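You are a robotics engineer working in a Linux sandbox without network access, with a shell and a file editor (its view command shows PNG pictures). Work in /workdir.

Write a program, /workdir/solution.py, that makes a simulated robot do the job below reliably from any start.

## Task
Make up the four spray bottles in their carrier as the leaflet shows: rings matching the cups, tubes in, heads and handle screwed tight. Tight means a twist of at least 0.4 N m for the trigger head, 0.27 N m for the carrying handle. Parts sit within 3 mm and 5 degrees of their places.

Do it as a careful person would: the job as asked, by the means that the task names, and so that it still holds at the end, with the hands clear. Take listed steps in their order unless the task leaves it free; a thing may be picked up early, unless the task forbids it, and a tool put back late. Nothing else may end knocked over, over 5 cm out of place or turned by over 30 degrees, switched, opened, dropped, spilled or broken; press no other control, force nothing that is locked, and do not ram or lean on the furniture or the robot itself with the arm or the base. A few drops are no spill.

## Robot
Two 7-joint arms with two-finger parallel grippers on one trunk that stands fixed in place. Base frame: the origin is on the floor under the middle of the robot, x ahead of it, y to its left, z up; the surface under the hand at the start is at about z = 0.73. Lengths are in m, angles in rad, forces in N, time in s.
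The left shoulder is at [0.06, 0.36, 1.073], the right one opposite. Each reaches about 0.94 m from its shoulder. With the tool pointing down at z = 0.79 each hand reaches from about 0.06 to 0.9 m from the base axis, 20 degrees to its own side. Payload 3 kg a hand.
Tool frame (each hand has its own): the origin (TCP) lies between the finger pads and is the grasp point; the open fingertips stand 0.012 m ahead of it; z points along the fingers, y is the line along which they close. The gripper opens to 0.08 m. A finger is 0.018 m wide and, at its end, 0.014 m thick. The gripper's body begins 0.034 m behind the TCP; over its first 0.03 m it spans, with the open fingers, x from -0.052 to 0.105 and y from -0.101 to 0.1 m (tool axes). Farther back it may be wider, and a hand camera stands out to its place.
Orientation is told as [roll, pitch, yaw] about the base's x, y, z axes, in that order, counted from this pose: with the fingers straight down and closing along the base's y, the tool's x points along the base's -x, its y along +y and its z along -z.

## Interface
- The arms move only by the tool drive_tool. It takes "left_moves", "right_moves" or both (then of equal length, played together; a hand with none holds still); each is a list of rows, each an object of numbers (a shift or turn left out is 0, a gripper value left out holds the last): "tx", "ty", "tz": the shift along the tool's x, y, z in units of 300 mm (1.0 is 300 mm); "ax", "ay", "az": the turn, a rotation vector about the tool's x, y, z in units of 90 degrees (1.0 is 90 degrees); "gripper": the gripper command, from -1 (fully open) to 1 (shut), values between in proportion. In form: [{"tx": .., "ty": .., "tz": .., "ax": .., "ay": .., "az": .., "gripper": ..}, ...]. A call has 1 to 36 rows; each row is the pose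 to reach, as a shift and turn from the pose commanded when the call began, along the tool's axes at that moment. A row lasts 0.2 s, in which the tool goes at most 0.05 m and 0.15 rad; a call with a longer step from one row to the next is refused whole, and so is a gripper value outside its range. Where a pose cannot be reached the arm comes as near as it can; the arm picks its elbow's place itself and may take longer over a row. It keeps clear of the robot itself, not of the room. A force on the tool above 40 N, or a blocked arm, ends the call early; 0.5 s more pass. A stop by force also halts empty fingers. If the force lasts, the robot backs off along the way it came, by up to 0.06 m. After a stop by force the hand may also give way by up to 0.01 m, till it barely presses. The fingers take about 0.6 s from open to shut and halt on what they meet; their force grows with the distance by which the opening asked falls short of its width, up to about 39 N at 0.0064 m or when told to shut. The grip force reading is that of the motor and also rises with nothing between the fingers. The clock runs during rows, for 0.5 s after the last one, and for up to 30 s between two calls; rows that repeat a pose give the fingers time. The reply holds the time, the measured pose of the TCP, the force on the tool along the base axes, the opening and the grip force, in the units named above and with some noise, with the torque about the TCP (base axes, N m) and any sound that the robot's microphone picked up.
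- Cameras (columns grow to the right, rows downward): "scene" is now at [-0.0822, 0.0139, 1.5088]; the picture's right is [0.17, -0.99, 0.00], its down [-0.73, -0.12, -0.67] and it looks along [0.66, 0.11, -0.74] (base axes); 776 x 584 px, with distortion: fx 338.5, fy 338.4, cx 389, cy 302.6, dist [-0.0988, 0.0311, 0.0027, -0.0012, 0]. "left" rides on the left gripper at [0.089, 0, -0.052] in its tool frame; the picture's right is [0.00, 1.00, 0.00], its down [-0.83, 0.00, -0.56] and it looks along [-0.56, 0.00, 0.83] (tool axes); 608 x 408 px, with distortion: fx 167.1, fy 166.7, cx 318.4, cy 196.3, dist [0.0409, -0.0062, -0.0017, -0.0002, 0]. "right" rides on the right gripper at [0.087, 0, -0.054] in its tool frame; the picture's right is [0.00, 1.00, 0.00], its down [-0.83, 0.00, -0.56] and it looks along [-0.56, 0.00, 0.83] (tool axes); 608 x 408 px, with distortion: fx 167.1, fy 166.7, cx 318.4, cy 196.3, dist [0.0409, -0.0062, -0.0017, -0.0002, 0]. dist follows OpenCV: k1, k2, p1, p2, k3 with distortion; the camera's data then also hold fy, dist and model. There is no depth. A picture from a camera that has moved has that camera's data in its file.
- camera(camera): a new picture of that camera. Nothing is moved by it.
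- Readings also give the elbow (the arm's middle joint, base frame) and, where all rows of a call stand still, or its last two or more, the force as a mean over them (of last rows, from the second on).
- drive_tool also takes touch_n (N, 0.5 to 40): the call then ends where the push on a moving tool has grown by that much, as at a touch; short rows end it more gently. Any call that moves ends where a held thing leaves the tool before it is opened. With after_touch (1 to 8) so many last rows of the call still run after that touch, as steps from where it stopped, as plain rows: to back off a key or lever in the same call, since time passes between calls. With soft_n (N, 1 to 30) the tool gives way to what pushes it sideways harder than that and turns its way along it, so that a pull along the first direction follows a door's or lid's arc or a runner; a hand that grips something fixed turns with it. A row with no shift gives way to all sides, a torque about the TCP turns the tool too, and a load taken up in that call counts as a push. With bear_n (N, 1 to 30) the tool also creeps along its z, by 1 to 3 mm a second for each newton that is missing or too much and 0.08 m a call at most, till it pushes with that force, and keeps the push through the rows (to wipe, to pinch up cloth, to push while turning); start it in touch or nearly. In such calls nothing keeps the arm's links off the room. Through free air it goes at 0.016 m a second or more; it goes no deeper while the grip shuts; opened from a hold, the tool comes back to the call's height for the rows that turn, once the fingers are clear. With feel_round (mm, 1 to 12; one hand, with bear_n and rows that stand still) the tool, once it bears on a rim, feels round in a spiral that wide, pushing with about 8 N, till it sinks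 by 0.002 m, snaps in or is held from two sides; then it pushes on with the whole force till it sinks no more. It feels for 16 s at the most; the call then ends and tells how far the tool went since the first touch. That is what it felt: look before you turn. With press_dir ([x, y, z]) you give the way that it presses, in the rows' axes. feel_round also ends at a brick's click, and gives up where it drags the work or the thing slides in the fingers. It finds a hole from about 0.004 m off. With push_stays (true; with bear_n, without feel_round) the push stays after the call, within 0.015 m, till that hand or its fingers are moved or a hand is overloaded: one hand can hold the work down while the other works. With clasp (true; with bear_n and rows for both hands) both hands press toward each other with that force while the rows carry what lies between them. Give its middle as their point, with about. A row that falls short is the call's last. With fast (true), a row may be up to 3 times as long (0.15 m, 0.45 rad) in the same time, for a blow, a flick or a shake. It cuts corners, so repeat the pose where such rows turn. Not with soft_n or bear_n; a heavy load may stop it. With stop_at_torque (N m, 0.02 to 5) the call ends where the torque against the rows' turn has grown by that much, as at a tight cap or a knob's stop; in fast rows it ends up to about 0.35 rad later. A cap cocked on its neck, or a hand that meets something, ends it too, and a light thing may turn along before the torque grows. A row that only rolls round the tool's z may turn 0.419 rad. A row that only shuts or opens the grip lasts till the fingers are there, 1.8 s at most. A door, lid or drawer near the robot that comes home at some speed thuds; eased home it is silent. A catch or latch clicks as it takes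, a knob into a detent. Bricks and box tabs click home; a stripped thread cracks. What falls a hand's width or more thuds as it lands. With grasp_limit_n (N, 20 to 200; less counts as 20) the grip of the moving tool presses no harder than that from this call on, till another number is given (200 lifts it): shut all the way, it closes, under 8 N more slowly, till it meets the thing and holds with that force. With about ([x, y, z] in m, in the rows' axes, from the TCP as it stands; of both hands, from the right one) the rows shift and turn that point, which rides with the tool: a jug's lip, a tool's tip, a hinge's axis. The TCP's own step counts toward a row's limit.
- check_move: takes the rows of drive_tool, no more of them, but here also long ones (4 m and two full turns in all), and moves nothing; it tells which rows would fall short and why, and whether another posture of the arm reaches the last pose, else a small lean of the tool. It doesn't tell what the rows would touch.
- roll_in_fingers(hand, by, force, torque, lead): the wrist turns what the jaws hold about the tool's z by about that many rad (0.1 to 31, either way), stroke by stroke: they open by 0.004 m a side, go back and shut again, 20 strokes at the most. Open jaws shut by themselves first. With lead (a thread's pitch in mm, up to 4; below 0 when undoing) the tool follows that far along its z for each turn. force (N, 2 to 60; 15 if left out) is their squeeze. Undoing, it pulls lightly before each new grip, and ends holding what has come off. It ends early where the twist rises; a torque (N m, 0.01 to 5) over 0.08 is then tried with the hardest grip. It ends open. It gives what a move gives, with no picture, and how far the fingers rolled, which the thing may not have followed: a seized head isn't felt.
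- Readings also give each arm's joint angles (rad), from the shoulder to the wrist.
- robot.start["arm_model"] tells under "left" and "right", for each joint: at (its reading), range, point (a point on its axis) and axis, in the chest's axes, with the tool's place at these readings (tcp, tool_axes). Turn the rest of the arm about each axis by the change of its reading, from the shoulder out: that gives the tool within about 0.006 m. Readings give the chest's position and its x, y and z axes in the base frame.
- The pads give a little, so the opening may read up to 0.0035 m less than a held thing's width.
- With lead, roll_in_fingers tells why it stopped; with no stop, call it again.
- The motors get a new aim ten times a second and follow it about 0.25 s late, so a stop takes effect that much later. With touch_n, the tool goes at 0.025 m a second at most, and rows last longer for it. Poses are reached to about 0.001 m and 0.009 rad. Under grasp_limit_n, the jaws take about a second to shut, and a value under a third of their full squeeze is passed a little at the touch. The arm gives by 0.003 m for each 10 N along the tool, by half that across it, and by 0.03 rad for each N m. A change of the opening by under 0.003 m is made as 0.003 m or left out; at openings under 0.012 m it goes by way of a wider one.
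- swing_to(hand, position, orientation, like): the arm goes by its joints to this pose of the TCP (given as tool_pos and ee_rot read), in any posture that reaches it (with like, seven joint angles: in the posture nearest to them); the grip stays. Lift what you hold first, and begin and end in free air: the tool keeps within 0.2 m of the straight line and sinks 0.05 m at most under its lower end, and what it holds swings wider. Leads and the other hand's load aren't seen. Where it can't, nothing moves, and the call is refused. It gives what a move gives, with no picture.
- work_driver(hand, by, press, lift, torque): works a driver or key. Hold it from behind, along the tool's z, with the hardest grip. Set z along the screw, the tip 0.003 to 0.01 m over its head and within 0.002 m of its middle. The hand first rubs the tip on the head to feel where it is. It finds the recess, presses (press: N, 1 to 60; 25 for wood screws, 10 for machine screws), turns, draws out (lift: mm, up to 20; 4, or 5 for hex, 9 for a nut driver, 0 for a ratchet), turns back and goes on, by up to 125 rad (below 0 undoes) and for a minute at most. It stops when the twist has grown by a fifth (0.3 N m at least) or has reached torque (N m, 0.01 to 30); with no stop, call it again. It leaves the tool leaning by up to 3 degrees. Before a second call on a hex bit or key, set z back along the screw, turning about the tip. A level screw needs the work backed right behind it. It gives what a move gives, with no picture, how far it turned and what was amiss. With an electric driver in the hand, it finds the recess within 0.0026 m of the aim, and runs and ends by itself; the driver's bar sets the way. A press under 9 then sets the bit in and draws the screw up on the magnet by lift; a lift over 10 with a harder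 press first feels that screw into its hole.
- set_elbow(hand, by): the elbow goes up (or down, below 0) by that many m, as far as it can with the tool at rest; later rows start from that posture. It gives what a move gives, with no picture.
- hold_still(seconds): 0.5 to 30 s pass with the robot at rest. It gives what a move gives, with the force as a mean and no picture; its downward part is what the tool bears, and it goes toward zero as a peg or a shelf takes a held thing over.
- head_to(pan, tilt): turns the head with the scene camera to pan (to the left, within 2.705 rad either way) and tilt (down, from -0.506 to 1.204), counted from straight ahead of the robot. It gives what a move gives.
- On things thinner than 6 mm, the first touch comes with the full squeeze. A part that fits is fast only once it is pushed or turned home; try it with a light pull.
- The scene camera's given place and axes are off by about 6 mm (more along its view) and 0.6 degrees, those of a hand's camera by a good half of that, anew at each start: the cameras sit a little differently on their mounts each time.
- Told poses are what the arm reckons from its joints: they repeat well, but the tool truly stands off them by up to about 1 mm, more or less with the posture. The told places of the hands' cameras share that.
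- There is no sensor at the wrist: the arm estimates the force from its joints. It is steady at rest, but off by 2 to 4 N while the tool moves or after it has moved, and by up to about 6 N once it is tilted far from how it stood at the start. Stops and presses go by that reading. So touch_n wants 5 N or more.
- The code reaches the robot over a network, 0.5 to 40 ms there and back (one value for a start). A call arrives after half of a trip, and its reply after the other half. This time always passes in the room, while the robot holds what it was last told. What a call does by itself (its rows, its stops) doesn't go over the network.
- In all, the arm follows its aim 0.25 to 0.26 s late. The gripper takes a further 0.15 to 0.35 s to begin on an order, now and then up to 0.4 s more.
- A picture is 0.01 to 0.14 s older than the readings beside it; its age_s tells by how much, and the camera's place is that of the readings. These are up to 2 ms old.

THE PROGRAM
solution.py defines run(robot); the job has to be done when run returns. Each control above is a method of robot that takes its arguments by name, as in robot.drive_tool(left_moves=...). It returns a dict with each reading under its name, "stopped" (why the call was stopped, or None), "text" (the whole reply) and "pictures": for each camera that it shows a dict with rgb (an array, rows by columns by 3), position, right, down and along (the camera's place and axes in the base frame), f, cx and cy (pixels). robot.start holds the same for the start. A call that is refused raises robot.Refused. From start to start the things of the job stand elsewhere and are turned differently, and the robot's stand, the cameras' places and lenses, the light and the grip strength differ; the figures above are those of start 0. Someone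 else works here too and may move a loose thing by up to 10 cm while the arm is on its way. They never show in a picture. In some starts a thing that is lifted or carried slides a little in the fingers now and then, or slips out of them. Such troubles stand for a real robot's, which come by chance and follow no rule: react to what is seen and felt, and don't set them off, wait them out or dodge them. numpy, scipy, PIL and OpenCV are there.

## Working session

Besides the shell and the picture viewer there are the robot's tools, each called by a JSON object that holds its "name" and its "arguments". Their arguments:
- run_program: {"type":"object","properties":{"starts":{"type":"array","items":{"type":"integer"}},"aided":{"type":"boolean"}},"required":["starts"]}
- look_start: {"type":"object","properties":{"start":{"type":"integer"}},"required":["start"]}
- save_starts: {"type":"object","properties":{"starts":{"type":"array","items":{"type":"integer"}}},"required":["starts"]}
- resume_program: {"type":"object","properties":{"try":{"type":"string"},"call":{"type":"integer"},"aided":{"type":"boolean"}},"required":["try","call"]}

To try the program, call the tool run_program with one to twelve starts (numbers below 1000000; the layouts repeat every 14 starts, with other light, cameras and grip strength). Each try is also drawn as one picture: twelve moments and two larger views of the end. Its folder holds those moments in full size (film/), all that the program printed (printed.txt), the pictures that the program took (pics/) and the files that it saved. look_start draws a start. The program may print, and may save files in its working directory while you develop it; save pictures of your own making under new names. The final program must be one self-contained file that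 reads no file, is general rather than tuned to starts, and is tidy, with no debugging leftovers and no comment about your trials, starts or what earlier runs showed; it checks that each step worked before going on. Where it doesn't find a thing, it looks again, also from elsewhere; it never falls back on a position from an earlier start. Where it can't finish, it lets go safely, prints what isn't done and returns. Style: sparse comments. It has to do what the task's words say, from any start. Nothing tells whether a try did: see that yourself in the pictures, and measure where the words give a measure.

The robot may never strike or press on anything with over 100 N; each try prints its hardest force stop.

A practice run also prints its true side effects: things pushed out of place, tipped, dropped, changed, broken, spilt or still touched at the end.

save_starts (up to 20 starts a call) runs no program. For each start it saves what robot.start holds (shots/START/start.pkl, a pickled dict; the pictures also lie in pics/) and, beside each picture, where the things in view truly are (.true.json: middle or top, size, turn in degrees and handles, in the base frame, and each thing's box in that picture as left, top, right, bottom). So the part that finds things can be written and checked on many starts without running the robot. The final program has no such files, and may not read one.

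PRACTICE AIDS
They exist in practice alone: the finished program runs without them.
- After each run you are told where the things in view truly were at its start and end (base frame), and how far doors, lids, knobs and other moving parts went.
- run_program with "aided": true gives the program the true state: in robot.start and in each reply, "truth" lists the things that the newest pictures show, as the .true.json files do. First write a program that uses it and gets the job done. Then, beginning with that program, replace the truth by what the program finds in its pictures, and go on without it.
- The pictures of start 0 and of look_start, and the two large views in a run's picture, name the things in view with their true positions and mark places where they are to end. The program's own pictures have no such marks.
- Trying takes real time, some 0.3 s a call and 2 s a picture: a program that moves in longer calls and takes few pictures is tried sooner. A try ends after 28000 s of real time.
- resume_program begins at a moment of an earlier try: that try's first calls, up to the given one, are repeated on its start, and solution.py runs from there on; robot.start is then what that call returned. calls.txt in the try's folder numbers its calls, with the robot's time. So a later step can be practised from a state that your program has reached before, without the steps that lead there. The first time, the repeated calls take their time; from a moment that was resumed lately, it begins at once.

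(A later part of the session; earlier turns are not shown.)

```bash
cd /workdir/dev; cat p4_arm.py
```

```text
def skew(a):
    return np.cross(np.eye(3), a)


class Chain:
    """One arm's kinematics, for many postures at once."""

    def __init__(self, model, chest):
        self.zero, self.range = np.array(model['at']), np.array(model['range'])
        self.points, self.axes = chest(model['point']), unit(np.array(model['axis']) @ chest.R.T)
        self.tool = chest * Pose(model['tcp'], Rotation.from_matrix(np.transpose(model['tool_axes'])).as_matrix())
        self.shoulder = self.points[0]

    def forward(self, q):
        """The tool's place and axes, and the joints' places and axes."""
        p, R = np.zeros((len(q), 3)), np.tile(np.eye(3), (len(q), 1, 1))
        points, axes_ = [], []
        for c, a, t in zip(self.points, self.axes, (q - self.zero).T[..., None, None]):
            points.append(p + R @ c)
            axes_.append(R @ a)
            K = skew(a)
            R = R @ (np.eye(3) + np.sin(t) * K + (1 - np.cos(t)) * (K @ K))
            p = points[-1] - R @ c
        return p + R @ self.tool.p, R @ self.tool.R, np.stack(points, 1), np.stack(axes_, 1)

    def solve(self, poses, q, steps=12):
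        """Postures near q with the elbow up, and whether they reach the poses."""
        p, R = np.array([t.p for t in poses]), np.array([t.R for t in poses])
        q = np.array(np.broadcast_to(q, (len(p), 7)))
        lo, hi = self.range[:, 0] + .06, self.range[:, 1] - .06
        lo[3], lo[6], hi[6] = .8, -np.inf, np.inf
        weight = vec(1, 1, .25, 1, 1, 1, 1)
        for i in range(steps + 1):
            tp, tR, points, ax = self.forward(q)
            e = np.c_[p - tp, .3 * Rotation.from_matrix(R @ tR.transpose(0, 2, 1)).as_rotvec()]
            if i == steps:
                return q, np.linalg.norm(e, axis=1) < .001
            J = np.concatenate([np.cross(ax, tp[:, None] - points), .3 * ax], 2)
            pull = -.5 * q * (weight < 1) * (i < steps - 3)
            e, J = e - np.einsum('nj,njk->nk', pull, J), J * weight[:, None]
            dq = pull + weight * (J @ np.linalg.solve(J.transpose(0, 2, 1) @ J + 1e-4 * np.eye(6), e[..., None]))[..., 0]
            q = np.clip(q + dq / np.maximum(1, abs(dq).max(1, keepdims=True) / .5), lo, hi)

    def track(self, poses, q):
        """The postures that the robot itself takes along the poses: it always turns its joints as little as it can."""
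        found = []
        for pose in poses:
            for _ in range(3):
                p, R, points, ax = (a[0] for a in self.forward(q[None]))
                step = np.linalg.pinv(np.c_[np.cross(ax, p - points), ax].T, .01) @ np.r_[pose.p - p, rotvec(pose.R @ R.T)]
                q = np.clip(q + step, *self.range.T)
            found.append(q)
        return np.array(found)

    def strain(self, q):
        """How awkward the postures are; inf beyond the joints' range."""
        room = np.minimum(q - self.range[:, 0], self.range[:, 1] - q)
        cost = 2 * np.maximum(0, .4 - room).sum(-1) + .15 * abs(q[..., 4]) + .05 * abs(q[..., 6] + .6)
        cost = cost + 1.5 * np.maximum(0, 1.2 - q[..., 3]) + 2 * np.maximum(0, .5 - abs(q[..., 5]))
        return np.where(room.min(-1) < .05, np.inf, cost)

    def postures(self, poses):
        """The easiest posture for each pose, and its strain."""
        n = len(poses)
        q = np.tile(vec(0, .3, 0, 1.9, 0, 1.1, 0), (3, n, 1))
        q[..., 0] = [bearing(t.p - .2 * t.z - self.shoulder) * self.axes[0, 2] for t in poses]
        q[..., 4] = vec(0, 1.7, -1.7)[:, None]
        q = q.reshape(-1, 7)
        R = self.forward(q)[1].transpose(0, 2, 1) @ np.array([t.R for t in poses * 3])
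        q[:, 6] = np.arctan2(R[:, 1, 0] - R[:, 0, 1], R[:, 0, 0] + R[:, 1, 1]) * np.sign(self.axes[6] @ self.tool.z)
        q, ok = self.solve(poses * 3, q, 16)
        middle = self.range[6].mean()
        q[:, 6] = middle + wrap(q[:, 6] - middle)
        cost = np.where(ok, self.strain(q), np.inf).reshape(3, n)
        return q.reshape(3, n, 7)[cost.argmin(0), range(n)], cost.min(0)

    def balls(self, q):
        """Middles and radii of balls that cover the forearm."""
        _, _, points, ax = self.forward(q[None])
        elbow, wrist, bracket = points[0, 3], points[0, 5], -np.sign(self.shoulder[1]) * ax[0, 5]
        along = wrist + vec(0, .2, .4, .6, .8, 1)[:, None] * (elbow - wrist)
        middles = np.vstack([along, along[:3] + vec(.075, .075, .05)[:, None] * bracket, (wrist + points[0, 6]) / 2])
        return middles, vec(.058, .05, .055, .06, .065, .08, .05, .05, .05, .055)


def eased(path, pace=1.0):
    """Rows along a chain of poses, starting and ending gently."""
    cost = [max(norm(b.p - a.p) / .046, norm(rotvec(b.R @ a.R.T)) / .138) + 1e-6 for a, b in zip(path, path[1:])]
    ends = np.r_[0, np.cumsum(np.divide(cost, pace))]
    steps = np.r_[.6, np.ones(max(0, int(np.ceil(ends[-1] - 1.2)))), .45, .15] if ends[-1] > .3 else np.ones(1)
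    marks = np.interp(np.cumsum(steps) / steps.sum() * ends[-1], ends, np.arange(len(path)))
    return [path[i].toward(path[i + 1], m - i) for m in marks for i in [min(int(m), len(path) - 2)]]


def as_rows(start, poses):
    rows, last = [], np.zeros(3)
    for pose in poses:
        step = start.inv() * pose
        w = rotvec(step.R)
        last = min((w, w - 2 * np.pi * unit(w)), key=lambda v: norm(v - last))
        rows.append(dict(zip(('tx', 'ty', 'tz', 'ax', 'ay', 'az'), map(float, np.r_[step.p / .3, last / (np.pi / 2)]))))
    return rows


SIDES = ('left', 'right')


class Link:
    """The robot with its newest readings."""

    def __init__(self, robot):
        self.robot, self.reading = robot, robot.start

    def call(self, control, **arguments):
        self.reading = getattr(self.robot, control)(**arguments)
        return self.reading['stopped']

    def twists(self):
        """Each hand's torque about the upright, at rest."""
        self.call('hold_still', seconds=.5)
        return {side: self.reading[side + '_torque'][2] for side in SIDES}

    def picture(self, camera):
        return self.robot.camera(camera=camera)['pictures'][camera]


class Hand:
    def __init__(self, link, side):
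        start = link.robot.start
        self.link, self.side, self.sign = link, side, 1 if side == 'left' else -1
        self.chain = Chain(start['arm_model'][side], Pose(start['chest position'], np.transpose(start['chest axes'])))
        self.mount, self.cast, self.aim = np.zeros(6), np.ones(3), self.pose
        self.rest, self.shunned = Pose([.3, .36 * self.sign, 1.22], DOWN), []
        self.rest_joints = self.chain.postures([self.rest])[0][0]
        self.taken = self.load = self.hold = None

    def read(self, name):
        return np.array(self.link.reading[f'{self.side}_{name}'], float)

    @property
    def pose(self):
        return Pose(self.read('tool_pos'), Rotation.from_euler('xyz', self.read('ee_rot')).as_matrix() @ DOWN)

    @property
    def joints(self):
        return self.read('joint angles')

    @property
    def gap(self):
        return float(self.read('finger_gap'))

    def off(self, goal):
        return max(norm(goal.p - self.pose.p), .1 * norm(rotvec(goal.R @ self.pose.R.T)))

    def drive(self, poses, gap=None, loaded=False, **options):
        """Plays one pose a row and gives why it stopped, if it did. A loaded arm stands off its aim, which then counts."""
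        self.aim = self.aim if loaded else self.pose
        for i in range(0, len(poses), 36):
            rows = as_rows(self.aim, poses[i:i + 36])
            if gap is not None:
                rows = [dict(row, gripper=float(np.clip(1 - 2 * gap / WIDEST, -1, 1))) for row in rows]
            stopped = self.link.call('drive_tool', **{self.side + '_moves': rows}, **options)
            stopped = stopped or ('out of reach' in self.link.reading['text'] and 'out of reach')
            self.aim = self.pose if stopped else poses[i + len(rows) - 1]
            if stopped:
                return stopped

    def line(self, goal, within=.0015, pace=1.0, **options):
        """Goes straight to the pose, and corrects what is left."""
        for _ in range(3):
            stopped = self.drive(eased([self.pose, goal], pace), **options)
            if stopped or self.off(goal) < within:
                return stopped

    def grip(self, gap):
        self.drive([self.aim], gap, True)
        return self.gap

    def swing(self, q):
        """Takes another posture with the tool where it is."""
        stopped = self.link.call('swing_to', hand=self.side, like=q.tolist(),
                                 position=self.pose.p.tolist(), orientation=self.read('ee_rot').tolist())
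        self.aim = self.pose
        return stopped

    def nearer(self, pose):
        """The pose, drawn in to where the arm surely reaches."""
        out = flat(pose.p - self.chain.shoulder)
        return pose.shifted(-unit(out) * max(0, norm(out) - .72))

    def reaches(self, poses):
        rows = as_rows(self.pose, poses[::-len(poses) // 36][::-1])
        return 'short' not in self.link.robot.check_move(**{self.side + '_moves': rows})['text']

    def look(self):
        shade = [block((-.03, .024), (-.11, .11), (-.13, -.032))] + fingers(round(self.gap, 3), .001)
        return View(self.link.picture(self.side), self.mount, [(self.pose, shade)], self.cast)
```

```bash
cd /workdir/dev; cat p5_world.py
```

```text
class Part:
    def __init__(self, kind, pose, state='loose'):
        self.kind, self.pose, self.state, self.done = kind, pose, state, set()

    @property
    def middle(self):
        return self.pose(self.kind.middle)

    @property
    def upright(self):
        return self.pose.z[2] > 0.7

    @property
    def thing(self):
        return self.pose, self.kind.solids


def within(points, bounds, margin=0.0):
    return np.all([(points[..., i] > lo - margin) & (points[..., i] < hi + margin) for i, (lo, hi) in enumerate(bounds)], 0)


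def grid(xs, ys, z):
    return np.stack(np.meshgrid(xs, ys, [z], indexing='ij'), -1)[:, :, 0]


class World:
    """What stands where."""

    def __init__(self, station, colours):
        self.station, self.colours, self.leaflet, self.parts, self.care = station, colours, [], [], 1.0

    def cups(self, station=None):
        return [((station or self.station) * Pose(place), CUP[colour]) for place, colour in zip(CUP_PLACES, self.colours)]

    def things(self, but=()):
        fixed = [(self.station, FIXTURE)] + self.cups() + self.leaflet
        return fixed + [part.thing for part in self.parts if part not in but]

    def count(self, kind):
        return sum(part.kind is kind for part in self.parts)

    def fitted(self, kind, place):
        return next((part for part in self.parts if part.kind is kind and part.state == 'fitted' and norm(flat(part.pose.p - place)) < .012), None)

    def under(self, part):
        """What the part is fitted to."""
        near = [thing for thing in self.cups() + [other.thing for other in self.parts if other is not part]
                if norm(flat(thing[0].p - part.pose.p)) < .01]
        return near + [(self.station, TRAY + STUD)]

    def ground(self, points, margin=0.0):
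        return self.station.p[2] - BOARD_THICKNESS * ~within(self.station.inv()(points), BOARD, margin)

    def cast(self, view):
        """The camera's colour cast, told from the board's wood."""
        points = grid(np.arange(-.2, .11, .01), np.arange(-.42, .42, .01), 0).reshape(-1, 3)
        points = self.station(points[abs(points[:, :2]).max(1) > .12])
        c = np.log(sample(view.rgb, view.project(points[view.shows(points)])).clip(1, 255))
        return np.exp(np.median(c - c[:, 1:2], 0) + np.median(c[:, 1])) / [156, 130, 95]

    def prepare(self, view):
        """Tells the view where it sees the bare board or desk, against which a clear bottle shows."""
        d, back = view.directions(), self.station.inv()
        eye, local = back(view.pose.p), d @ np.float32(back.R.T)
        on_board, on_desk = (within(eye + local * ((z - eye[2]) / np.minimum(local[..., 2:], -1e-3)), bounds, margin)
                             for z, bounds, margin in ((0, BOARD, -.002), (-BOARD_THICKNESS, DESK, -.004)))
        blocked = hidden(view.pose.p, view.pose.p + unit(d[::4, ::4].reshape(-1, 3)), view.blockers)
        blocked = cv2.resize(blocked.reshape(d[::4, ::4].shape[:2]).astype(np.uint8), d.shape[1::-1])
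        free = cv2.dilate(blocked, np.ones((7, 7))) == 0
        view.telling = {'free': free, **dict.fromkeys(COLOURS, free), **dict.fromkeys(('clear', 'white', 'dark', 'black'), on_desk & free)}
        view.tint = np.where(on_board, .47, .27).astype(np.float32)
        return view


def find_carrier(view):
    """The carrier's rough place and the colours of its cups, or None."""
    places = grid(np.arange(.3, 1.0, .006), np.arange(-.4, .4, .006), BOARD_Z).reshape(-1, 1, 3)
    best = (0.0,)
    for yaw in np.arange(-40, 41, 10) * DEG:
        rims = [view.project(places + (circle(.03, CUP_HEIGHT, 10) + place) @ rot(Z * yaw).T) for place in CUP_PLACES]
        fits = np.sqrt(np.clip([[sample(view.share(c), uv).mean(1) for c in COLOURS] for uv in rims], 0, 1))
        for order in permutations(range(4)):
            score = fits[range(4), order].mean(0)
            i = score.argmax()
            if score[i] > best[0]:
                best = score[i], Pose(places[i, 0], rot(Z * yaw)), [COLOURS[k] for k in order]
    return World(*best[1:]) if best[0] > .75 else None


def cup_sights(view, cups):
    return [(view, *cup, [other for other in cups if other is not cup]) for cup in cups]


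def calibrate_scene(world, view):
    def sights(x):
        view.mount = x
        return cup_sights(view, world.cups()) + [(view, world.station, BOARD_TOP, [])]

    sigma = [.006, .006, .012, .01, .01, .01]
    x = fit(np.zeros(6), sigma, lambda x: sights(x)[:4], (10, 6, 3, 2))[0]
    view.mount = fit(x, sigma, sights, (5, 3, 2, 1.5), np.zeros(6))[0]
    return view.mount


def calibrate_hand(world, views, tool, gap):
    """The camera's mount and the carrier's place, from the cups in several views and the finger pads in the first."""
    def station(x):
        return world.station.turned(Z * x[3]).shifted(x[:3])

    def sights(x, board=()):
        for view in views + [bare]:
            view.mount = x[4:]
        cups = world.cups(station(x))
        return ([s for view in views for s in cup_sights(view, cups)] + [(bare, tool, finger_pads, [])]
                + [(view, station(x), board, cups + [(station(x), FIXTURE)]) for view in views if board])

    bare, finger_pads = copy(views[0]), pads(gap)
    bare.blockers = ()
    sigma = [.012, .012, .001, .05, .004, .004, .008, .008, .008, .008]
    x = fit(np.zeros(10), sigma, sights, (14, 10, 7, 5, 3, 2))[0]
    x, agreement, _ = fit(x, sigma, lambda x: sights(x, BOARD_TOP), (3, 2, 1.5), np.zeros(10))
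    sights(x)
    return x[4:], station(x), agreement


def find_leaflet(world, views):
    def place(x):
        return world.station * Pose([x[0], x[1], -BOARD_THICKNESS], rot(Z * x[2]) @ rot(Y * x[3]))

    def frame(inset):
        y, z = .21 - inset, .302 - inset
        corners = vec([0, y, inset], [0, y, z], [0, -y, z], [0, -y, inset], [0, y, inset])
        return np.vstack([np.linspace(a, b, 12) for a, b in zip(corners, corners[1:])])

    places = grid(np.arange(.1, .35, .006), np.arange(-.3, .3, .006), 0).reshape(-1, 1, 3)
    light, best = np.log(cv2.GaussianBlur(views[0].rgb[..., 1], (0, 0), .6) + 4), (-1.0,)
    for yaw in np.arange(-27, 28, 3) * DEG:
        inside, outside = (sample(light, views[0].project(places @ world.station.R.T + place([0, 0, yaw, 26 * DEG])(frame(m))))
                           for m in (.004, -.008))
        score = np.clip(inside - outside, -.3, .3).mean(1)
        best = max(best, (score.max(), *places[score.argmax(), 0, :2], yaw))
    if best[0] < .12:
        return []
    x = fit([*best[1:], 26 * DEG], [.01, .01, .03, .05], lambda x: [(v, place(x), LEAFLET, []) for v in views], (6, 4, 3, 2))[0]
    return [(place(x), LEAFLET), (place(x * [1, 1, 1, 0]), LEAFLET_FOOT)]


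def probes(solids, rest):
    """Points in and beside a resting part, each with the colour to test there and a weight."""
    found, around = [], circle(1, 0, 8)
    for s in solids:
        if s.bore:
            inner = circle((s.bore[0] + s.verts[:, 0].max()) / 2, s.middle[2], 10)
        else:
            inner = s.spread(max(.008, s.radius / 2.5))
            inner = s.middle + (inner - s.middle) * np.maximum(.6, 1 - .005 / np.linalg.norm(inner - s.middle, axis=1))[:, None]
            inner = inner[np.linspace(0, len(inner) - 1, min(len(inner), 8 + int(200 * s.radius))).astype(int)]
        corners = rest(s.verts)
        outer = corners[np.argmax(corners @ around.T + 1e-6 * corners[:, 2:], 0)] + .009 * around
        outer = outer[np.min([o.distance(rest.inv()(outer)) for o in solids], 0) > .005]
        weight = s.radius ** 1.5 / sum(o.radius ** 1.5 for o in solids)
        found += [(p, s.colour, weight / len(inner)) for p in rest(inner)] + [(p, s.colour, -.05 * weight) for p in outer]
    return found


class Search:
    """Finds parts that rest on the desk, from several views at once."""
    STEP, PAD, PROBES = .003, 45, {}

    def __init__(self, world, views, near=None, radius=.15):
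        self.world, self.views = world, views
        corners = world.station(box((-.26, .36), (-.6, .63), [0])) if near is None else near + radius * vec(-X - Y, X + Y)
        lo, hi = corners.min(0) - self.PAD * self.STEP, corners.max(0) + self.PAD * self.STEP
        self.cells = grid(np.arange(lo[0], hi[0], self.STEP), np.arange(lo[1], hi[1], self.STEP), 0)
        self.cells[..., 2] = world.ground(self.cells)
        self.pixels, self.evidence, self.layers = {}, {}, {}
        self.covers, self.taken = [{} for _ in views], []
        for thing in world.things():
            self.cover(*thing)

    def cover(self, pose, solids):
        """Marks what a known thing hides and explains."""
        for view, masks in zip(self.views, self.covers):
            for s in solids:
                view.paint(masks.setdefault(s.colour or 'any', np.zeros(view.rgb.shape[:2], np.uint8)), pose, s, 1)
        for s in solids:
            corners = pose(s.middle + .85 * (s.verts - s.middle))
            cells = ((corners - self.cells[0, 0])[:, 1::-1] / self.STEP).round().astype(np.int32)
            if s.colour != 'any':
                self.taken.append((cv2.convexHull(cells), corners[:, 2].min() - BOARD_Z, corners[:, 2].max() - BOARD_Z))
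        self.evidence, self.layers = {}, {}

    def witness(self, colour):
        """For each view, the log likelihood of the colour times its weight, and the weight."""
        if colour not in self.evidence:
            self.evidence[colour] = []
            for view, masks in zip(self.views, self.covers):
                share, covered = view.share(colour), np.any(list(masks.values()), 0)
                alike = {'clear': masks, 'new': (), 'white': (colour, 'any', 'clear'), 'dark': (colour, 'any', 'clear')}.get(colour, (colour, 'any'))
                explained = np.any([m for c, m in masks.items() if c in alike], 0)
                weight = np.float32(view.telling[colour] * np.where(covered, share * ~explained, 1))
                self.evidence[colour].append(np.dstack([np.log(share + .3) * weight, weight]))
        return self.evidence[colour]

    def pixels_of(self, points):
        return [np.where(((points - v.pose.p) @ v.pose.z > .02)[..., None], v.project(points), -9).astype(np.float32) for v in self.views]

    def likelihood(self, colour, pixels):
        total = sum(cv2.remap(e, uv, None, cv2.INTER_LINEAR) for e, uv in zip(self.witness(colour), pixels))
        return np.exp((total[..., 0] - .2) / (total[..., 1] + .3)) - .3

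    def layer(self, colour, height):
        if height not in self.pixels:
            self.pixels[height] = self.pixels_of(self.cells + Z * height)
        if (colour, height) not in self.layers:
            self.layers[colour, height] = self.likelihood(colour, self.pixels[height])
            for outline, low, high in self.taken:
                if low < height < high:
                    cv2.fillConvexPoly(self.layers[colour, height], outline, -.3)
        return self.layers[colour, height]

    def candidates(self, kind):
        """The best place for each way to rest, best first."""
        if kind not in self.PROBES:
            self.PROBES[kind] = [probes(kind.solids, rest) for rest in kind.rests]
        pad, found = self.PAD, []
        places = self.cells[pad:-pad, pad:-pad]
        rows, columns = places.shape[:2]
        for rest, marks in zip(kind.rests, self.PROBES[kind]):
            score = np.zeros((rows, columns), np.float32)
            for p, colour, weight in marks:
                i, j = pad + np.round(p[:2] / self.STEP).astype(int)
                step = .006 if p[2] < .03 else .012
                layer = self.layer(colour, round(step * round(p[2] / step), 3))
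                score = cv2.scaleAdd(layer[i:i + rows, j:j + columns], weight, score)
            at = np.unravel_index(score.argmax(), score.shape)
            found.append((float(score[at]), rest.shifted(places[at])))
        return sorted(found, key=lambda f: -f[0])

    def flanks(self, p, R):
        """How well the sides of bottles in these poses meet edges."""
        radii, heights = np.transpose([(.0268, z) for z in np.linspace(.01, .09, 6)] + [(.0195, .107), (.0115, .133), (.0115, .146)])
        axis, total = p[:, None] + (heights[:, None] - BOTTLE.middle[2]) * R[:, None, :, 2], 0
        for view in self.views:
            out = radii[:, None] * unit(np.cross(R[:, None, :, 2], axis - view.pose.p))
            for side in (1, -1):
                uv = view.project(axis + side * out)
                n = unit(uv - view.project(axis))
                across = np.dstack([n ** 2, n[..., 0] * n[..., 1], np.ones(uv.shape[:2])])
                found = cv2.remap(view.edges, uv.astype(np.float32), None, cv2.INTER_LINEAR)
                total = total + np.c_[(found * across)[..., :3].sum((1, 2)), found[..., 3].sum(1)]
        return total[:, 0] / (total[:, 1] + 20)

    def strays(self, kind):
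        """Likely poses of any tilt and height, best first, climbed to from random ones."""
        marks = [mark for mark in probes(plain(kind, 'new'), Pose()) if mark[2] > 0]
        points, colours, weights = (np.array(column) for column in zip(*marks))
        cores = np.array([(*c, -s.distance(c[None])[0]) for s in kind.solids for z in (-.25, 0, .25)
                          for c in [(s.low + s.high) / 2 + Z * z * (s.high - s.low)]])
        known = cKDTree(np.vstack([pose(s.skin[np.hypot(*s.skin[:, :2].T) > (s.bore or [-1])[0]]) for pose, solids in self.world.things() for s in solids]))
        points, random = points - kind.middle, np.random.default_rng(0)

        def scores(p, R):
            places = p[:, None] + points @ R.transpose(0, 2, 1)
            score = sum(self.likelihood(c, self.pixels_of(places[:, colours == c])) @ weights[colours == c] for c in set(colours))
            inside = cores[:, 3] - known.query(p[:, None] + (cores[:, :3] - kind.middle) @ R.transpose(0, 2, 1), distance_upper_bound=.03)[0]
            sunk = np.maximum(inside.max(1) - .002, self.world.ground(p) - places[..., 2].min(1)).clip(0)
            return score - 30 * sunk - hidden(self.views[0].pose.p, p, self.world.leaflet[:1]) + (4 * self.flanks(p, R) if kind is BOTTLE else 0)

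        heights, lead = np.arange(.006, .13, .012).round(3), min(set(colours))
        volume = np.array([cv2.GaussianBlur(self.layer(lead, height), (0, 0), 1) for height in heights])
        k, i, j = np.unravel_index(random.choice(np.argsort(-volume, axis=None)[:6000], 30000), volume.shape)
        R = Rotation.random(len(k), 0).as_matrix()
        p = self.cells[i, j] + heights[k, None] * Z - np.einsum('nij,nj->ni', R, random.choice(points[colours == lead], len(k)))
        score = scores(p, R)
        keep = np.argsort(-score)[:400]
        p, R, score = p[keep], R[keep], score[keep]
        for spread in np.geomspace(1, .15, 120):
            near = p + random.normal(0, .007 * spread, p.shape)
            turned = Rotation.from_rotvec(random.normal(0, .2 * spread, p.shape)).as_matrix() @ R
            new = scores(near, turned)
            better = new > score
            p[better], R[better], score[better] = near[better], turned[better], new[better]
        return [(score[i], Pose(p[i] - R[i] @ kind.middle, R[i])) for i in np.argsort(-score)]

    def best(self, kind, state='loose'):
        """The likeliest part of that kind, its score, and the share of its outline that agrees."""
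        poses, count, spacing = (self.strays(kind), 30, .012) if state == 'stray' else (self.candidates(kind), 4, .03)
        tried, found = [], []
        for score, pose in poses:
            if len(tried) < count and all(kind.distance(pose, other) > spacing for other in tried):
                tried.append(pose)
                part = Part(kind, pose, state)
                part.pose, agreement = refine(self.world, part, self.views)
                found.append((part, score, agreement))
        FOUND[:] = sorted(found,key=lambda f: -f[1] * (f[2] + .3))
        return max(found, key=lambda f: f[2] + .3 * f[1] if state == 'stray' else f[1] * (f[2] + .3))

FOUND = []
def refine(world, part, views, solids=None, shift=.006, tilt=None, reaches=(6, 4, 3, 2, 1.5)):
    """A part's pose fitted to the views, and the share of its outline that agrees."""
    uneven = np.ptp(world.ground(part.pose(part.kind.skin[::5]) + box((-.006, .006), (-.006, .006), [0])[:, None])) > 0
    if part.state == 'stray':
        rise, usual, solids = shift, .15, solids or plain(part.kind)
    elif part.upright and part.kind not in RINGS.values():
        rise, usual = .004 if uneven else .001, .01
    else:
        rise, usual = (.004, .03 if part.kind is BOTTLE else .25) if uneven else (.001, .03 if part.kind is BOTTLE else .1)
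    tilt = min(usual, tilt or usual)
    others = [(pose, [s for s in pieces if s.colour != 'clear']) for pose, pieces in world.things([part])
              if norm((pose.p - part.middle)[:2]) < .3 or pose is world.station]

    def pose(x):
        return part.pose.turned(x[3:], part.middle).shifted(x[:3])

    x, agreement, _ = fit(np.zeros(6), [shift, shift, rise, tilt, tilt, .15],
                          lambda x: [(view, pose(x), solids or part.kind.solids, others) for view in views], reaches)
    return pose(x), agreement


def is_gone(world, part, view):
    """Whether the view shows a part's place well, but not the part."""
    points = contour(view, *part.thing, world.things([part]))[0]
    return len(points) > 50 and norm(part.middle - view.pose.p) < .35 and refine(world, part, [view], None, .002, .02, (4, 2))[1] < .22


@lru_cache(None)
def plain(kind, cue=None):
    """A part's solids with another cue than colour for the pale ones: by default, any edge."""
    return [s if s.colour in COLOURS else Solid(s.verts, cue or 'any ' + s.colour, s.bore) for s in kind.solids]


def tube_swing(view, tool, hold):
    """A held tube swings along the line of sight, so that only the end of its shaft tells how far."""
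    swings = np.arange(-14, 14, .25) * DEG
    tips = tool([rot(Y * swing) @ (hold.p + .002 * X) for swing in swings])
    light = np.log(8 + sample(cv2.GaussianBlur(view.rgb, (0, 0), .7), view.project(tips)).clip(0))
    step = light[6:] - light[:-6]
    change = np.linalg.norm(step - .7 * step.mean(1, keepdims=True), axis=1)
    first = np.argmax(change > .1)
    return swings[3 + first + change[first:first + 5].argmax()] if first else 0.0


def refine_hold(view, tool, kind, hold):
    """How a part lies in the fingers, where it can slide, swing and roll between the pads, and the share that agrees."""
    by_bar = kind is HANDLE and abs(hold.R[1, 0]) < .5
    sigma = vec(.003, .0004, .003, .008, .01 if kind is TUBE else .08, .008, .05)

    def pose(x):
        return Pose(x[:3], rot(x[3:6])) * hold.turned(hold.R[:, 0 if by_bar else 2] * x[6], 0 * X if by_bar else None)

    def attempt(x, z, swing, roll, reaches):
        x, agreement, _ = fit(vec(x, 0, z, 0, swing, 0, roll), sigma, lambda x: [(view, tool * pose(x), plain(kind), [])], reaches, np.zeros(7))
        return agreement - .025 * norm(x / sigma), pose(x), agreement

    swings = (0,) if kind is TUBE else (0, .07, -.07)
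    slides, rolls = ((0, .003, -.003), (0, .04, -.04, .08, -.08)) if by_bar else ((0,), (0,))
    tries = [attempt(0, 0, 0, 0, (7, 5, 3, 2, 1.5))] + [attempt(*start, (3, 2, 1.5)) for start in product(slides, (0, .003), swings, rolls)]
    if max(found[2] for found in tries) < .65:
        tries += [attempt(x, z, 3 * swing, 0, (7, 5, 3, 2, 1.5)) for x, z in ((0, 0), (0, .007), (.006, 0), (-.006, 0)) for swing in swings]
    _, found, agreement = max(tries, key=lambda found: found[0])
    if kind is TUBE:
        found = Pose(R=rot(Y * tube_swing(view, tool, found))) * found
    return found, agreement


def refine_marks(view, marks, others):
    """The common shift of some things from where they are thought to be, and the share that agrees."""
    def sights(x):
        moved = [(pose.shifted(x), solids) for pose, solids in marks]
        return [(view, *mark, others + [m for m in moved if m is not mark]) for mark in moved]

    return fit(np.zeros(3), [.002, .002, .0005], sights, (5, 3, 2, 1.5))[:2]
```

```bash
cd /workdir/dev; cat p6_plan.py
```

```text
def pieces(gap, kind=None, hold=None):
    """What moves with the tool: each solid with its pose in the tool, its margin, and whether it may touch the work."""
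    found = [(s, None, .004, False) for s in PALM] + [(s, None, .008, False) for s in WRIST]
    found += [(s, None, .002, True) for s in fingers(round(gap, 3))]
    return found + [(s, hold, .002, True) for s in (kind.solids if kind else [])]


class Room:
    """All that a hand may run into; work are the solids that its fingers and its load may touch."""
    FAR = .03

    def __init__(self, world, work=(), but=(), extra=()):
        def points(things):
            return np.vstack([np.zeros((0, 3))] + [pose(s.skin) for pose, solids in things for s in solids])

        def is_work(pose, solid):
            return any(solid in solids and norm(pose.p - p.p) < 1e-9 for p, solids in work)

        rest = points([(pose, [s for s in solids if not is_work(pose, s)]) for pose, solids in world.things(but) + list(extra)])
        self.world, self.points = world, np.vstack([rest, points(work)])
        self.foreign, self.tree = np.arange(len(self.points)) < len(rest), cKDTree(self.points)

    def clearance(self, pose, body, chain=None, q=None, enough=-1.0):
        """The least room left beyond the margins, up to FAR; ends early once that is under enough."""
        least, wall, care = self.FAR, self.world.station.inv(), self.world.care
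        if q is not None:
            middles, radii = chain.balls(q)
            room = np.minimum(self.tree.query(middles, distance_upper_bound=.15)[0], middles[:, 2] - BOARD_Z)
            least = min(least, (np.minimum(room, wall(middles)[:, 1] - DESK[1][0]) - radii).min() - .008 * care)
        near = (self.points - pose.p) @ pose.R
        inside = np.einsum('ij,ij->i', near, near) < .34 ** 2
        near, foreign = near[inside], self.foreign[inside]
        for solid, place, margin, touches in body:
            if least < enough:
                break
            corners = (pose * place if place else pose)(solid.verts)
            if corners[:, 2].min() < BOARD_Z + .04 and not place:
                least = min(least, (corners[:, 2] - self.world.ground(corners, .003)).min() - (.001 if touches else margin) * care)
            least = min(least, wall(corners)[:, 1].min() - DESK[1][0] - .015 * care)
            points = place.inv()(near) if place else near
            reach = max(least, 0) + margin
            close = np.all((points > solid.low - reach) & (points < solid.high + reach), 1) & (foreign | (not touches))
            if close.any():
                least = min(least, solid.distance(points[close]).min() - margin * care)
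        return least


def backed(pose, by):
    return pose.shifted(-pose.z * by)


def tilt(pose):
    return angle(pose.z, -Z)


def room_along(hand, room, stops, q):
    """The least clearance at the (pose, body) stops, which lie near posture q; negative if one is out of reach."""
    qs, ok = hand.chain.solve([pose for pose, _ in stops], q, 8)
    if not ok.all() or np.isinf(hand.chain.strain(qs)).any():
        return -1.0
    least = room.FAR
    for (pose, body), q in zip(stops, qs):
        least = min(least, room.clearance(pose, body, hand.chain, q, 0.0))
        if least < 0:
            break
    return least


def reluctance(hand, pose):
    """The cost of reaching across to the other side, and of going where the hand has failed before."""
    across = -hand.sign * pose.p[1]
    failures = sum(norm(pose.p - other.p) < .1 and abs(pose.R - other.R).max() < .2 for other in hand.shunned)
    return 2 * max(0, across) + 6 * max(0, across - .1) + 1.2 * failures


def cheapest(hand, room, poses, costs, stops, limit=np.inf, count=1):
    """The best of the poses as (cost, index, posture); stops(i) is what must be clear for each."""
    usable = [i for i, pose in enumerate(poses) if costs[i] < limit and pose.z[2] < .1
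              and norm(pose.p - .207 * pose.z - hand.chain.shoulder) < .8]
    if not usable:
        return []
    qs, strain = hand.chain.postures([poses[i] for i in usable])
    found, total = [], strain + [costs[i] + reluctance(hand, poses[i]) for i in usable]
    for k in np.argsort(total):
        if total[k] >= (found[count - 1][0] if len(found) >= count else limit):
            break
        least = room_along(hand, room, stops(usable[k]), qs[k])
        if least >= 0:
            found.append((total[k] + .6 * np.exp(-least / .004), usable[k], qs[k]))
            found.sort(key=lambda f: f[0])
    return found[:count]


def route(hand, room, body, start, goal, floor):
    """Poses from one (pose, posture) to another, lifted over what is in the way, and the clearance at each; or None."""
    (a, qa), (b, qb), chain = start, goal, hand.chain
    n = int(max(norm(b.p - a.p) / .02, abs(qb - qa).max() / .12)) + 2
    share = np.linspace(0, 1, n + 1)[:, None]
    qs, ps = qa + share * (qb - qa), a.p + share * (b.p - a.p)
    Rs = chain.forward(qs)[1]
    Rs[0], Rs[-1] = a.R, b.R
    ends = [(end, min(room.clearance(end, body), .02)) for end in (a, b)]

    def wanted(pose):
        return min([.02] + [c - .001 + .25 * norm(pose.p - end.p) for end, c in ends])

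    def clear(pose):
        return room.clearance(pose, body, enough=wanted(pose)) >= wanted(pose)

    z = np.maximum(ps[:, 2], floor)
    for i in range(1, n):
        while not clear(Pose(level(ps[i], z[i]), Rs[i])):
            z[i] += .012
            if z[i] > 1.3:
                return None
    lifted = np.where(z > ps[:, 2], z, 0)
    z = np.maximum(z, np.max([lifted, np.roll(lifted, 1), np.roll(lifted, -1)], 0))
    z = np.maximum(z, np.minimum(np.maximum.accumulate(z), np.maximum.accumulate(z[::-1])[::-1]))
    corners = [(a, qa)] + [(Pose(level(p, h), R), q) for p, h, R, q in zip(ps, z, Rs, qs)] + [(b, qb)]
    path, seeds = [a], [qa]
    for (p0, _), (p1, q) in zip(corners, corners[1:]):
        steps = int(np.ceil(max(norm(p1.p - p0.p) / .025, abs(p1.R - p0.R).max() / .3) - 1e-6))
        path += [p0.toward(p1, (k + 1) / steps) for k in range(steps)]
        seeds += [q] * steps
    qs, ok = chain.solve(path, np.array(seeds))
    if not ok[1:].all() or np.isinf(chain.strain(qs[1:])).any() or abs(np.diff(qs, axis=0)).max() > .7:
        return None
    rooms = [room.clearance(pose, body, chain, q) for pose, q in zip(path, qs)]
    if all(c >= min(wanted(pose) - .002, .002) for pose, c in zip(path[1:], rooms[1:])):
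        return path, rooms


def routes(hand, room, body, start, goal, floor):
    """The direct route, high if it can be, then some by way of other places."""
    yield from (route(hand, room, body, start, goal, z) for z in sorted({floor, 0}, reverse=True))
    (a, qa), (b, qb) = start, goal
    nearer = [p + reach * unit(flat(hand.chain.shoulder - p)) + Z * up
              for reach, up in ((.1, .05), (.2, .12)) for p in ((a.p + b.p) / 2, a.p, b.p)]
    for p in nearer + [vec(.42, .3 * hand.sign, 1.15)]:
        for share in (1, .5, 0):
            seed = qa + share * (qb - qa)
            via = Pose(p, hand.chain.forward(seed[None])[1][0])
            q, ok = hand.chain.solve([via], seed, 20)
            if ok[0] and room.clearance(via, body, hand.chain, q[0]) > .008:
                first = route(hand, room, body, start, (via, q[0]), 0)
                second = first and route(hand, room, body, (via, q[0]), goal, 0)
                yield second and (first[0] + second[0][1:], first[1] + second[1][1:])


def elbow_keeps_clear(hand, room, path):
    """Whether the arm stays clear along a path, though its elbow drifts from where the plan has it."""
    qs = hand.chain.track(path, hand.joints)
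    rooms = [room.clearance(pose, (), hand.chain, q) for pose, q in zip(path, qs)]
    log('track', qs[-1], min(rooms))
    return min(rooms) > min(rooms[0], 0) - .004 and abs(qs[:, 2]).max() < max(1.5, abs(qs[0, 2]) + .3)


def elbow_up(hand, room, body):
    """The posture with the elbow up, if the arm has drifted from it and has room to swing there."""
    now = hand.joints
    seed = np.r_[wrap(now[:3] * (1, -1, 1) + (np.pi, 0, np.pi)), now[3:]] if abs(now[2]) > np.pi / 2 else now
    (q,), (ok,) = hand.chain.solve([hand.pose], seed, 25)
    if ok and abs(q[2] - now[2]) > .2 and np.isfinite(hand.chain.strain(q)):
        qs = np.linspace(now, q, 3 + int(5 * abs(q - now).max()))
        poses = [Pose(p, R) for p, R in zip(*hand.chain.forward(qs)[:2])]
        if min(room.clearance(pose, body) for pose in poses) > .008 and all(room.clearance(p, (), hand.chain, q) > 0 for p, q in zip(poses[1:], qs[1:])):
            return q


def arm_things(hand, pose, q, gap):
    """One arm, as something for the other to keep clear of."""
    return [(pose, PALM + WRIST + fingers(round(gap, 3)))] + [(Pose(c), ball(r + .01)) for c, r in zip(*hand.chain.balls(q))]


STAND_OFF, LOOK_BACK = .06, .03
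LIFTS = {TUBE: .075, HANDLE: .05}


class Seat:
    """Where a part is to go, how far above that it enters, and what it touches there. A round seat takes it at any turn.

    A part that sinks deeper by more than slack has missed the seat."""

    def __init__(self, pose, entry, work=(), round_=True, marks=(), slack=.006):
        self.pose, self.entry, self.hover, self.slack = pose, entry, entry + .012, slack
        self.work, self.round, self.marks = list(work), round_, list(marks)

    def stops(self, tool, kind, hold, opening):
        empty, laden, above = pieces(opening), pieces(opening, kind, hold), tool.shifted(Z * self.hover)
        return [(tool, laden), (above, laden), (backed(above, LOOK_BACK), laden), (backed(tool, .03), empty), (backed(tool, STAND_OFF), empty)]


class Pick:
    def __init__(self, cost, hand, part, grip, variant, q):
        self.cost, self.hand, self.part, self.grip, self.variant, self.q = cost, hand, part, grip, variant, q

    @property
    def tool(self):
        return self.part.pose * self.variant


def lift_of(part):
    return LIFTS.get(part.kind, .03) if part.upright else .03


def approach(pose, grip, lift):
    body = pieces(grip.opening)
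    return [(p, body) for p in (pose, backed(pose, grip.stand_off / 2), backed(pose, grip.stand_off), pose.shifted(Z * lift))]


def plan_picks(hand, part, grip, room, limit=np.inf, count=1, lift=None):
    poses, lift = [part.pose * variant for variant in grip.variants], lift_of(part) if lift is None else lift
    costs = [grip.cost + tilt(pose) if tilt(pose) < 1.0 or part.upright else np.inf for pose in poses]
    return [Pick(cost, hand, part, grip, grip.variants[i], q)
            for cost, i, q in cheapest(hand, room, poses, costs, lambda i: approach(poses[i], grip, lift), limit, count)]


def plan_place(hand, kind, hold, opening, seat, room, limit=np.inf):
    """The best tool pose for putting a held part on the seat, as (cost, pose, posture)."""
    poses = [(seat.pose * hold.inv()).turned(Z * yaw, seat.pose.p) for yaw in np.arange(0, 360 if seat.round else 1, 15) * DEG]
    costs = [.6 * tilt(pose) for pose in poses]
    if kind is HANDLE:
        around = [part.thing for part in room.world.parts if part.kind is not HANDLE]
        costs = [cost + hidden(pose(LENS.p), seat.pose(circle(.012, 0, 8)), around).mean() for cost, pose in zip(costs, poses)]
    found = cheapest(hand, room, poses, costs, lambda i: seat.stops(poses[i], kind, hold, opening), limit)
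    return found and (found[0][0], poses[found[0][1]], found[0][2])


def plan_transfer(world, hands, parts, seat):
    """The easiest pick from which one of the parts can go straight to the seat, or None."""
    best, limit, places = None, np.inf, {}
    there = Room(world, seat.work, but=parts if len(parts) == 1 else ())
    rooms = [Room(world, [part.thing]) for part in parts]
    for grip in sorted(GRIPS[parts[0].kind], key=lambda g: g.cost + abs(g.lean) * DEG):
        least = .6 * tilt(seat.pose * grip.pose)
        for hand in hands:
            for part, here in zip(parts, rooms):
                if grip.cost + least >= limit or not places.get((hand, grip), True):
                    continue
                for pick in plan_picks(hand, part, grip, here, limit - least):
                    if (hand, grip) not in places:
                        places[hand, grip] = plan_place(hand, part.kind, grip.pose.inv(), grip.opening, seat, there, limit)
                    if places[hand, grip] and pick.cost + places[hand, grip][0] < limit:
                        best, limit = pick, pick.cost + places[hand, grip][0]
    return best


def free_spots(world, room):
    """Places on the board, far apart, with the most room around them first."""
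    spots = world.station(grid(np.arange(-.15, .06, .02), np.arange(-.34, .35, .02), 0).reshape(-1, 3))
    standing = room.points[room.points[:, 2] > BOARD_Z + .002]
    low, high = (cKDTree(standing[standing[:, 2] > BOARD_Z + z, :2]).query(spots[:, :2])[0] for z in (0, .04))
    found = []
    for i in np.argsort(-np.minimum(low, .09) - .5 * np.minimum(high, .15) + .1 * np.maximum(0, .42 - spots[:, 0])):
        if all(norm(spots[i] - spot) > .07 for spot in found):
            found.append(spots[i])
    return found[:6]


def plan_shift(world, hands, part, seat):
    """A pick, and a place to lay the part from where it can go to the seat, or None."""
    kind, here = part.kind, Room(world, [part.thing])
    room, there = Room(world, but=[part]), Room(world, seat.work, but=[part])
    picks = sorted((pick for hand in hands for grip in GRIPS[kind] + MAKESHIFT.get(kind, [])
                    for pick in plan_picks(hand, part, grip, here)), key=lambda pick: pick.cost)[:8]
    fitting = {hand: [grip for grip in GRIPS[kind] if picks and grip.cost == 0
                      and plan_place(hand, kind, grip.pose.inv(), grip.opening, seat, there)] for hand in hands}
    for spot in free_spots(world, room):
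        rests, onward = [rest.shifted(spot) for rest in kind.rests if rest.z[2] < .7 or kind not in (HEAD, TUBE, HANDLE)], {}
        for hand in hands:
            options = [(rest, grip, rest * variant) for rest in rests for grip in fitting[hand] for variant in grip.variants[::2]
                       if (rest.R @ variant.z)[2] < -.94]
            poses = [pose for _, _, pose in options]
            for cost, i, _ in cheapest(hand, room, poses, list(map(tilt, poses)), lambda i: approach(poses[i], options[i][1], .03), count=14):
                onward[options[i][0]] = min(cost, onward.get(options[i][0], np.inf))
        plans = []
        for pick in picks:
            options = [(Seat(rest, .01, round_=False), cost, variant) for rest, cost in onward.items() for variant in pick.grip.variants]
            poses = [place.pose * variant for place, _, variant in options]
            costs = [pick.cost + cost + tilt(pose) for (_, cost, _), pose in zip(options, poses)]
            for cost, i, _ in cheapest(pick.hand, room, poses, costs, lambda i: options[i][0].stops(
                    poses[i], kind, options[i][2].inv(), pick.grip.opening), min([np.inf] + [plan[0] for plan in plans])):
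                plans.append((cost, pick, Seat(poses[i] * pick.grip.pose.inv(), .01, round_=False)))
        if plans:
            return min(plans, key=lambda plan: plan[0])[1:]


SWEEP = 10 * DEG


def sweep(hand, room, tool, q, body, axis):
    """The postures, by whole steps of turn about the upright through axis, to which the tool can go from here."""
    found = {0: q}
    for way in (1, -1):
        for step in range(way, 34 * way, way):
            pose = tool.turned(Z * step * SWEEP, axis)
            q, ok = hand.chain.solve([pose], found[step - way], 6)
            if not ok[0] or hand.chain.strain(q[0]) > 1.8 or room.clearance(pose, body, hand.chain, q[0], 0) < 0:
                break
            found[step] = q[0]
    return found


def plan_turns(world, hand, part, grips):
    """The picks by which a standing part can be turned, each with its sweep."""
    here, around, found = Room(world, [part.thing]), Room(world, world.under(part), but=[part]), []
    for grip in sorted(grips, key=lambda g: tilt(g.pose)):
        if tilt(grip.pose) > .01 and any(len(steps) > 22 for _, steps in found):
            break
        for pick in plan_picks(hand, part, grip, here, lift=0):
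            found.append((pick, sweep(hand, around, pick.tool, pick.q, pieces(grip.opening, part.kind, grip.pose.inv()), part.pose.p)))
    return found


TWIST = 25 * DEG


def plan_tightening(world, hands, bottle, head):
    """Yields ways to tighten a head: a pick that steadies the bottle, and one on the head as it then has to stand."""
    bottle.pose = Pose(bottle.pose.p, world.station.R)
    room, side = Room(world, [bottle.thing], but=[head]), np.sign(world.station.inv()(head.pose.p)[1])
    holders = [pick for hand in hands for grip in STEADYING for pick in plan_picks(hand, bottle, grip, room, lift=0)]
    stands = [Part(HEAD, Pose(head.pose.p, R)) for R in all_round(UPRIGHT, 36)]
    skins = np.array([stand.pose(HEAD.skin[::4]) for stand in stands])
    for holder in sorted(holders, key=lambda pick: pick.cost - .4 * pick.hand.sign * (side - pick.tool.z[1])):
        other, = (hand for hand in hands if hand is not holder.hand)
        back = backed(holder.tool, holder.grip.stand_off)
        way_in = [holder.tool] + [back.shifted(Z * up) for up in np.arange(0, .13, .02)]
        gaps = np.min([solid.distance(pose.inv()(skins.reshape(-1, 3))).reshape(len(stands), -1).min(1)
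                       for pose in way_in for solid in PALM + fingers(holder.grip.opening)], 0)
        free = [stand for i, stand in enumerate(stands) if gaps[np.arange(i - 3, i + 1)].min() > .005]
        beside, found = Room(world, world.under(head), [head], arm_things(holder.hand, holder.tool, holder.q, .053)), []
        for grip in sorted(FLATS, key=lambda g: abs(g.lean)):
            poses, laden = [stand.pose * grip.pose for stand in free], pieces(grip.opening, HEAD, grip.pose.inv())
            for cost, i, q in cheapest(other, beside, poses, [.5 * tilt(grip.pose)] * len(poses), lambda i: [
                    (poses[i].turned(-Z * TWIST, head.pose.p), laden)] + approach(poses[i], grip, 0),
                    min([np.inf] + [pick.cost for pick in found])):
                found.append(Pick(cost, other, free[i], grip, grip.pose, q))
        if found:
            yield holder, found[-1]
```

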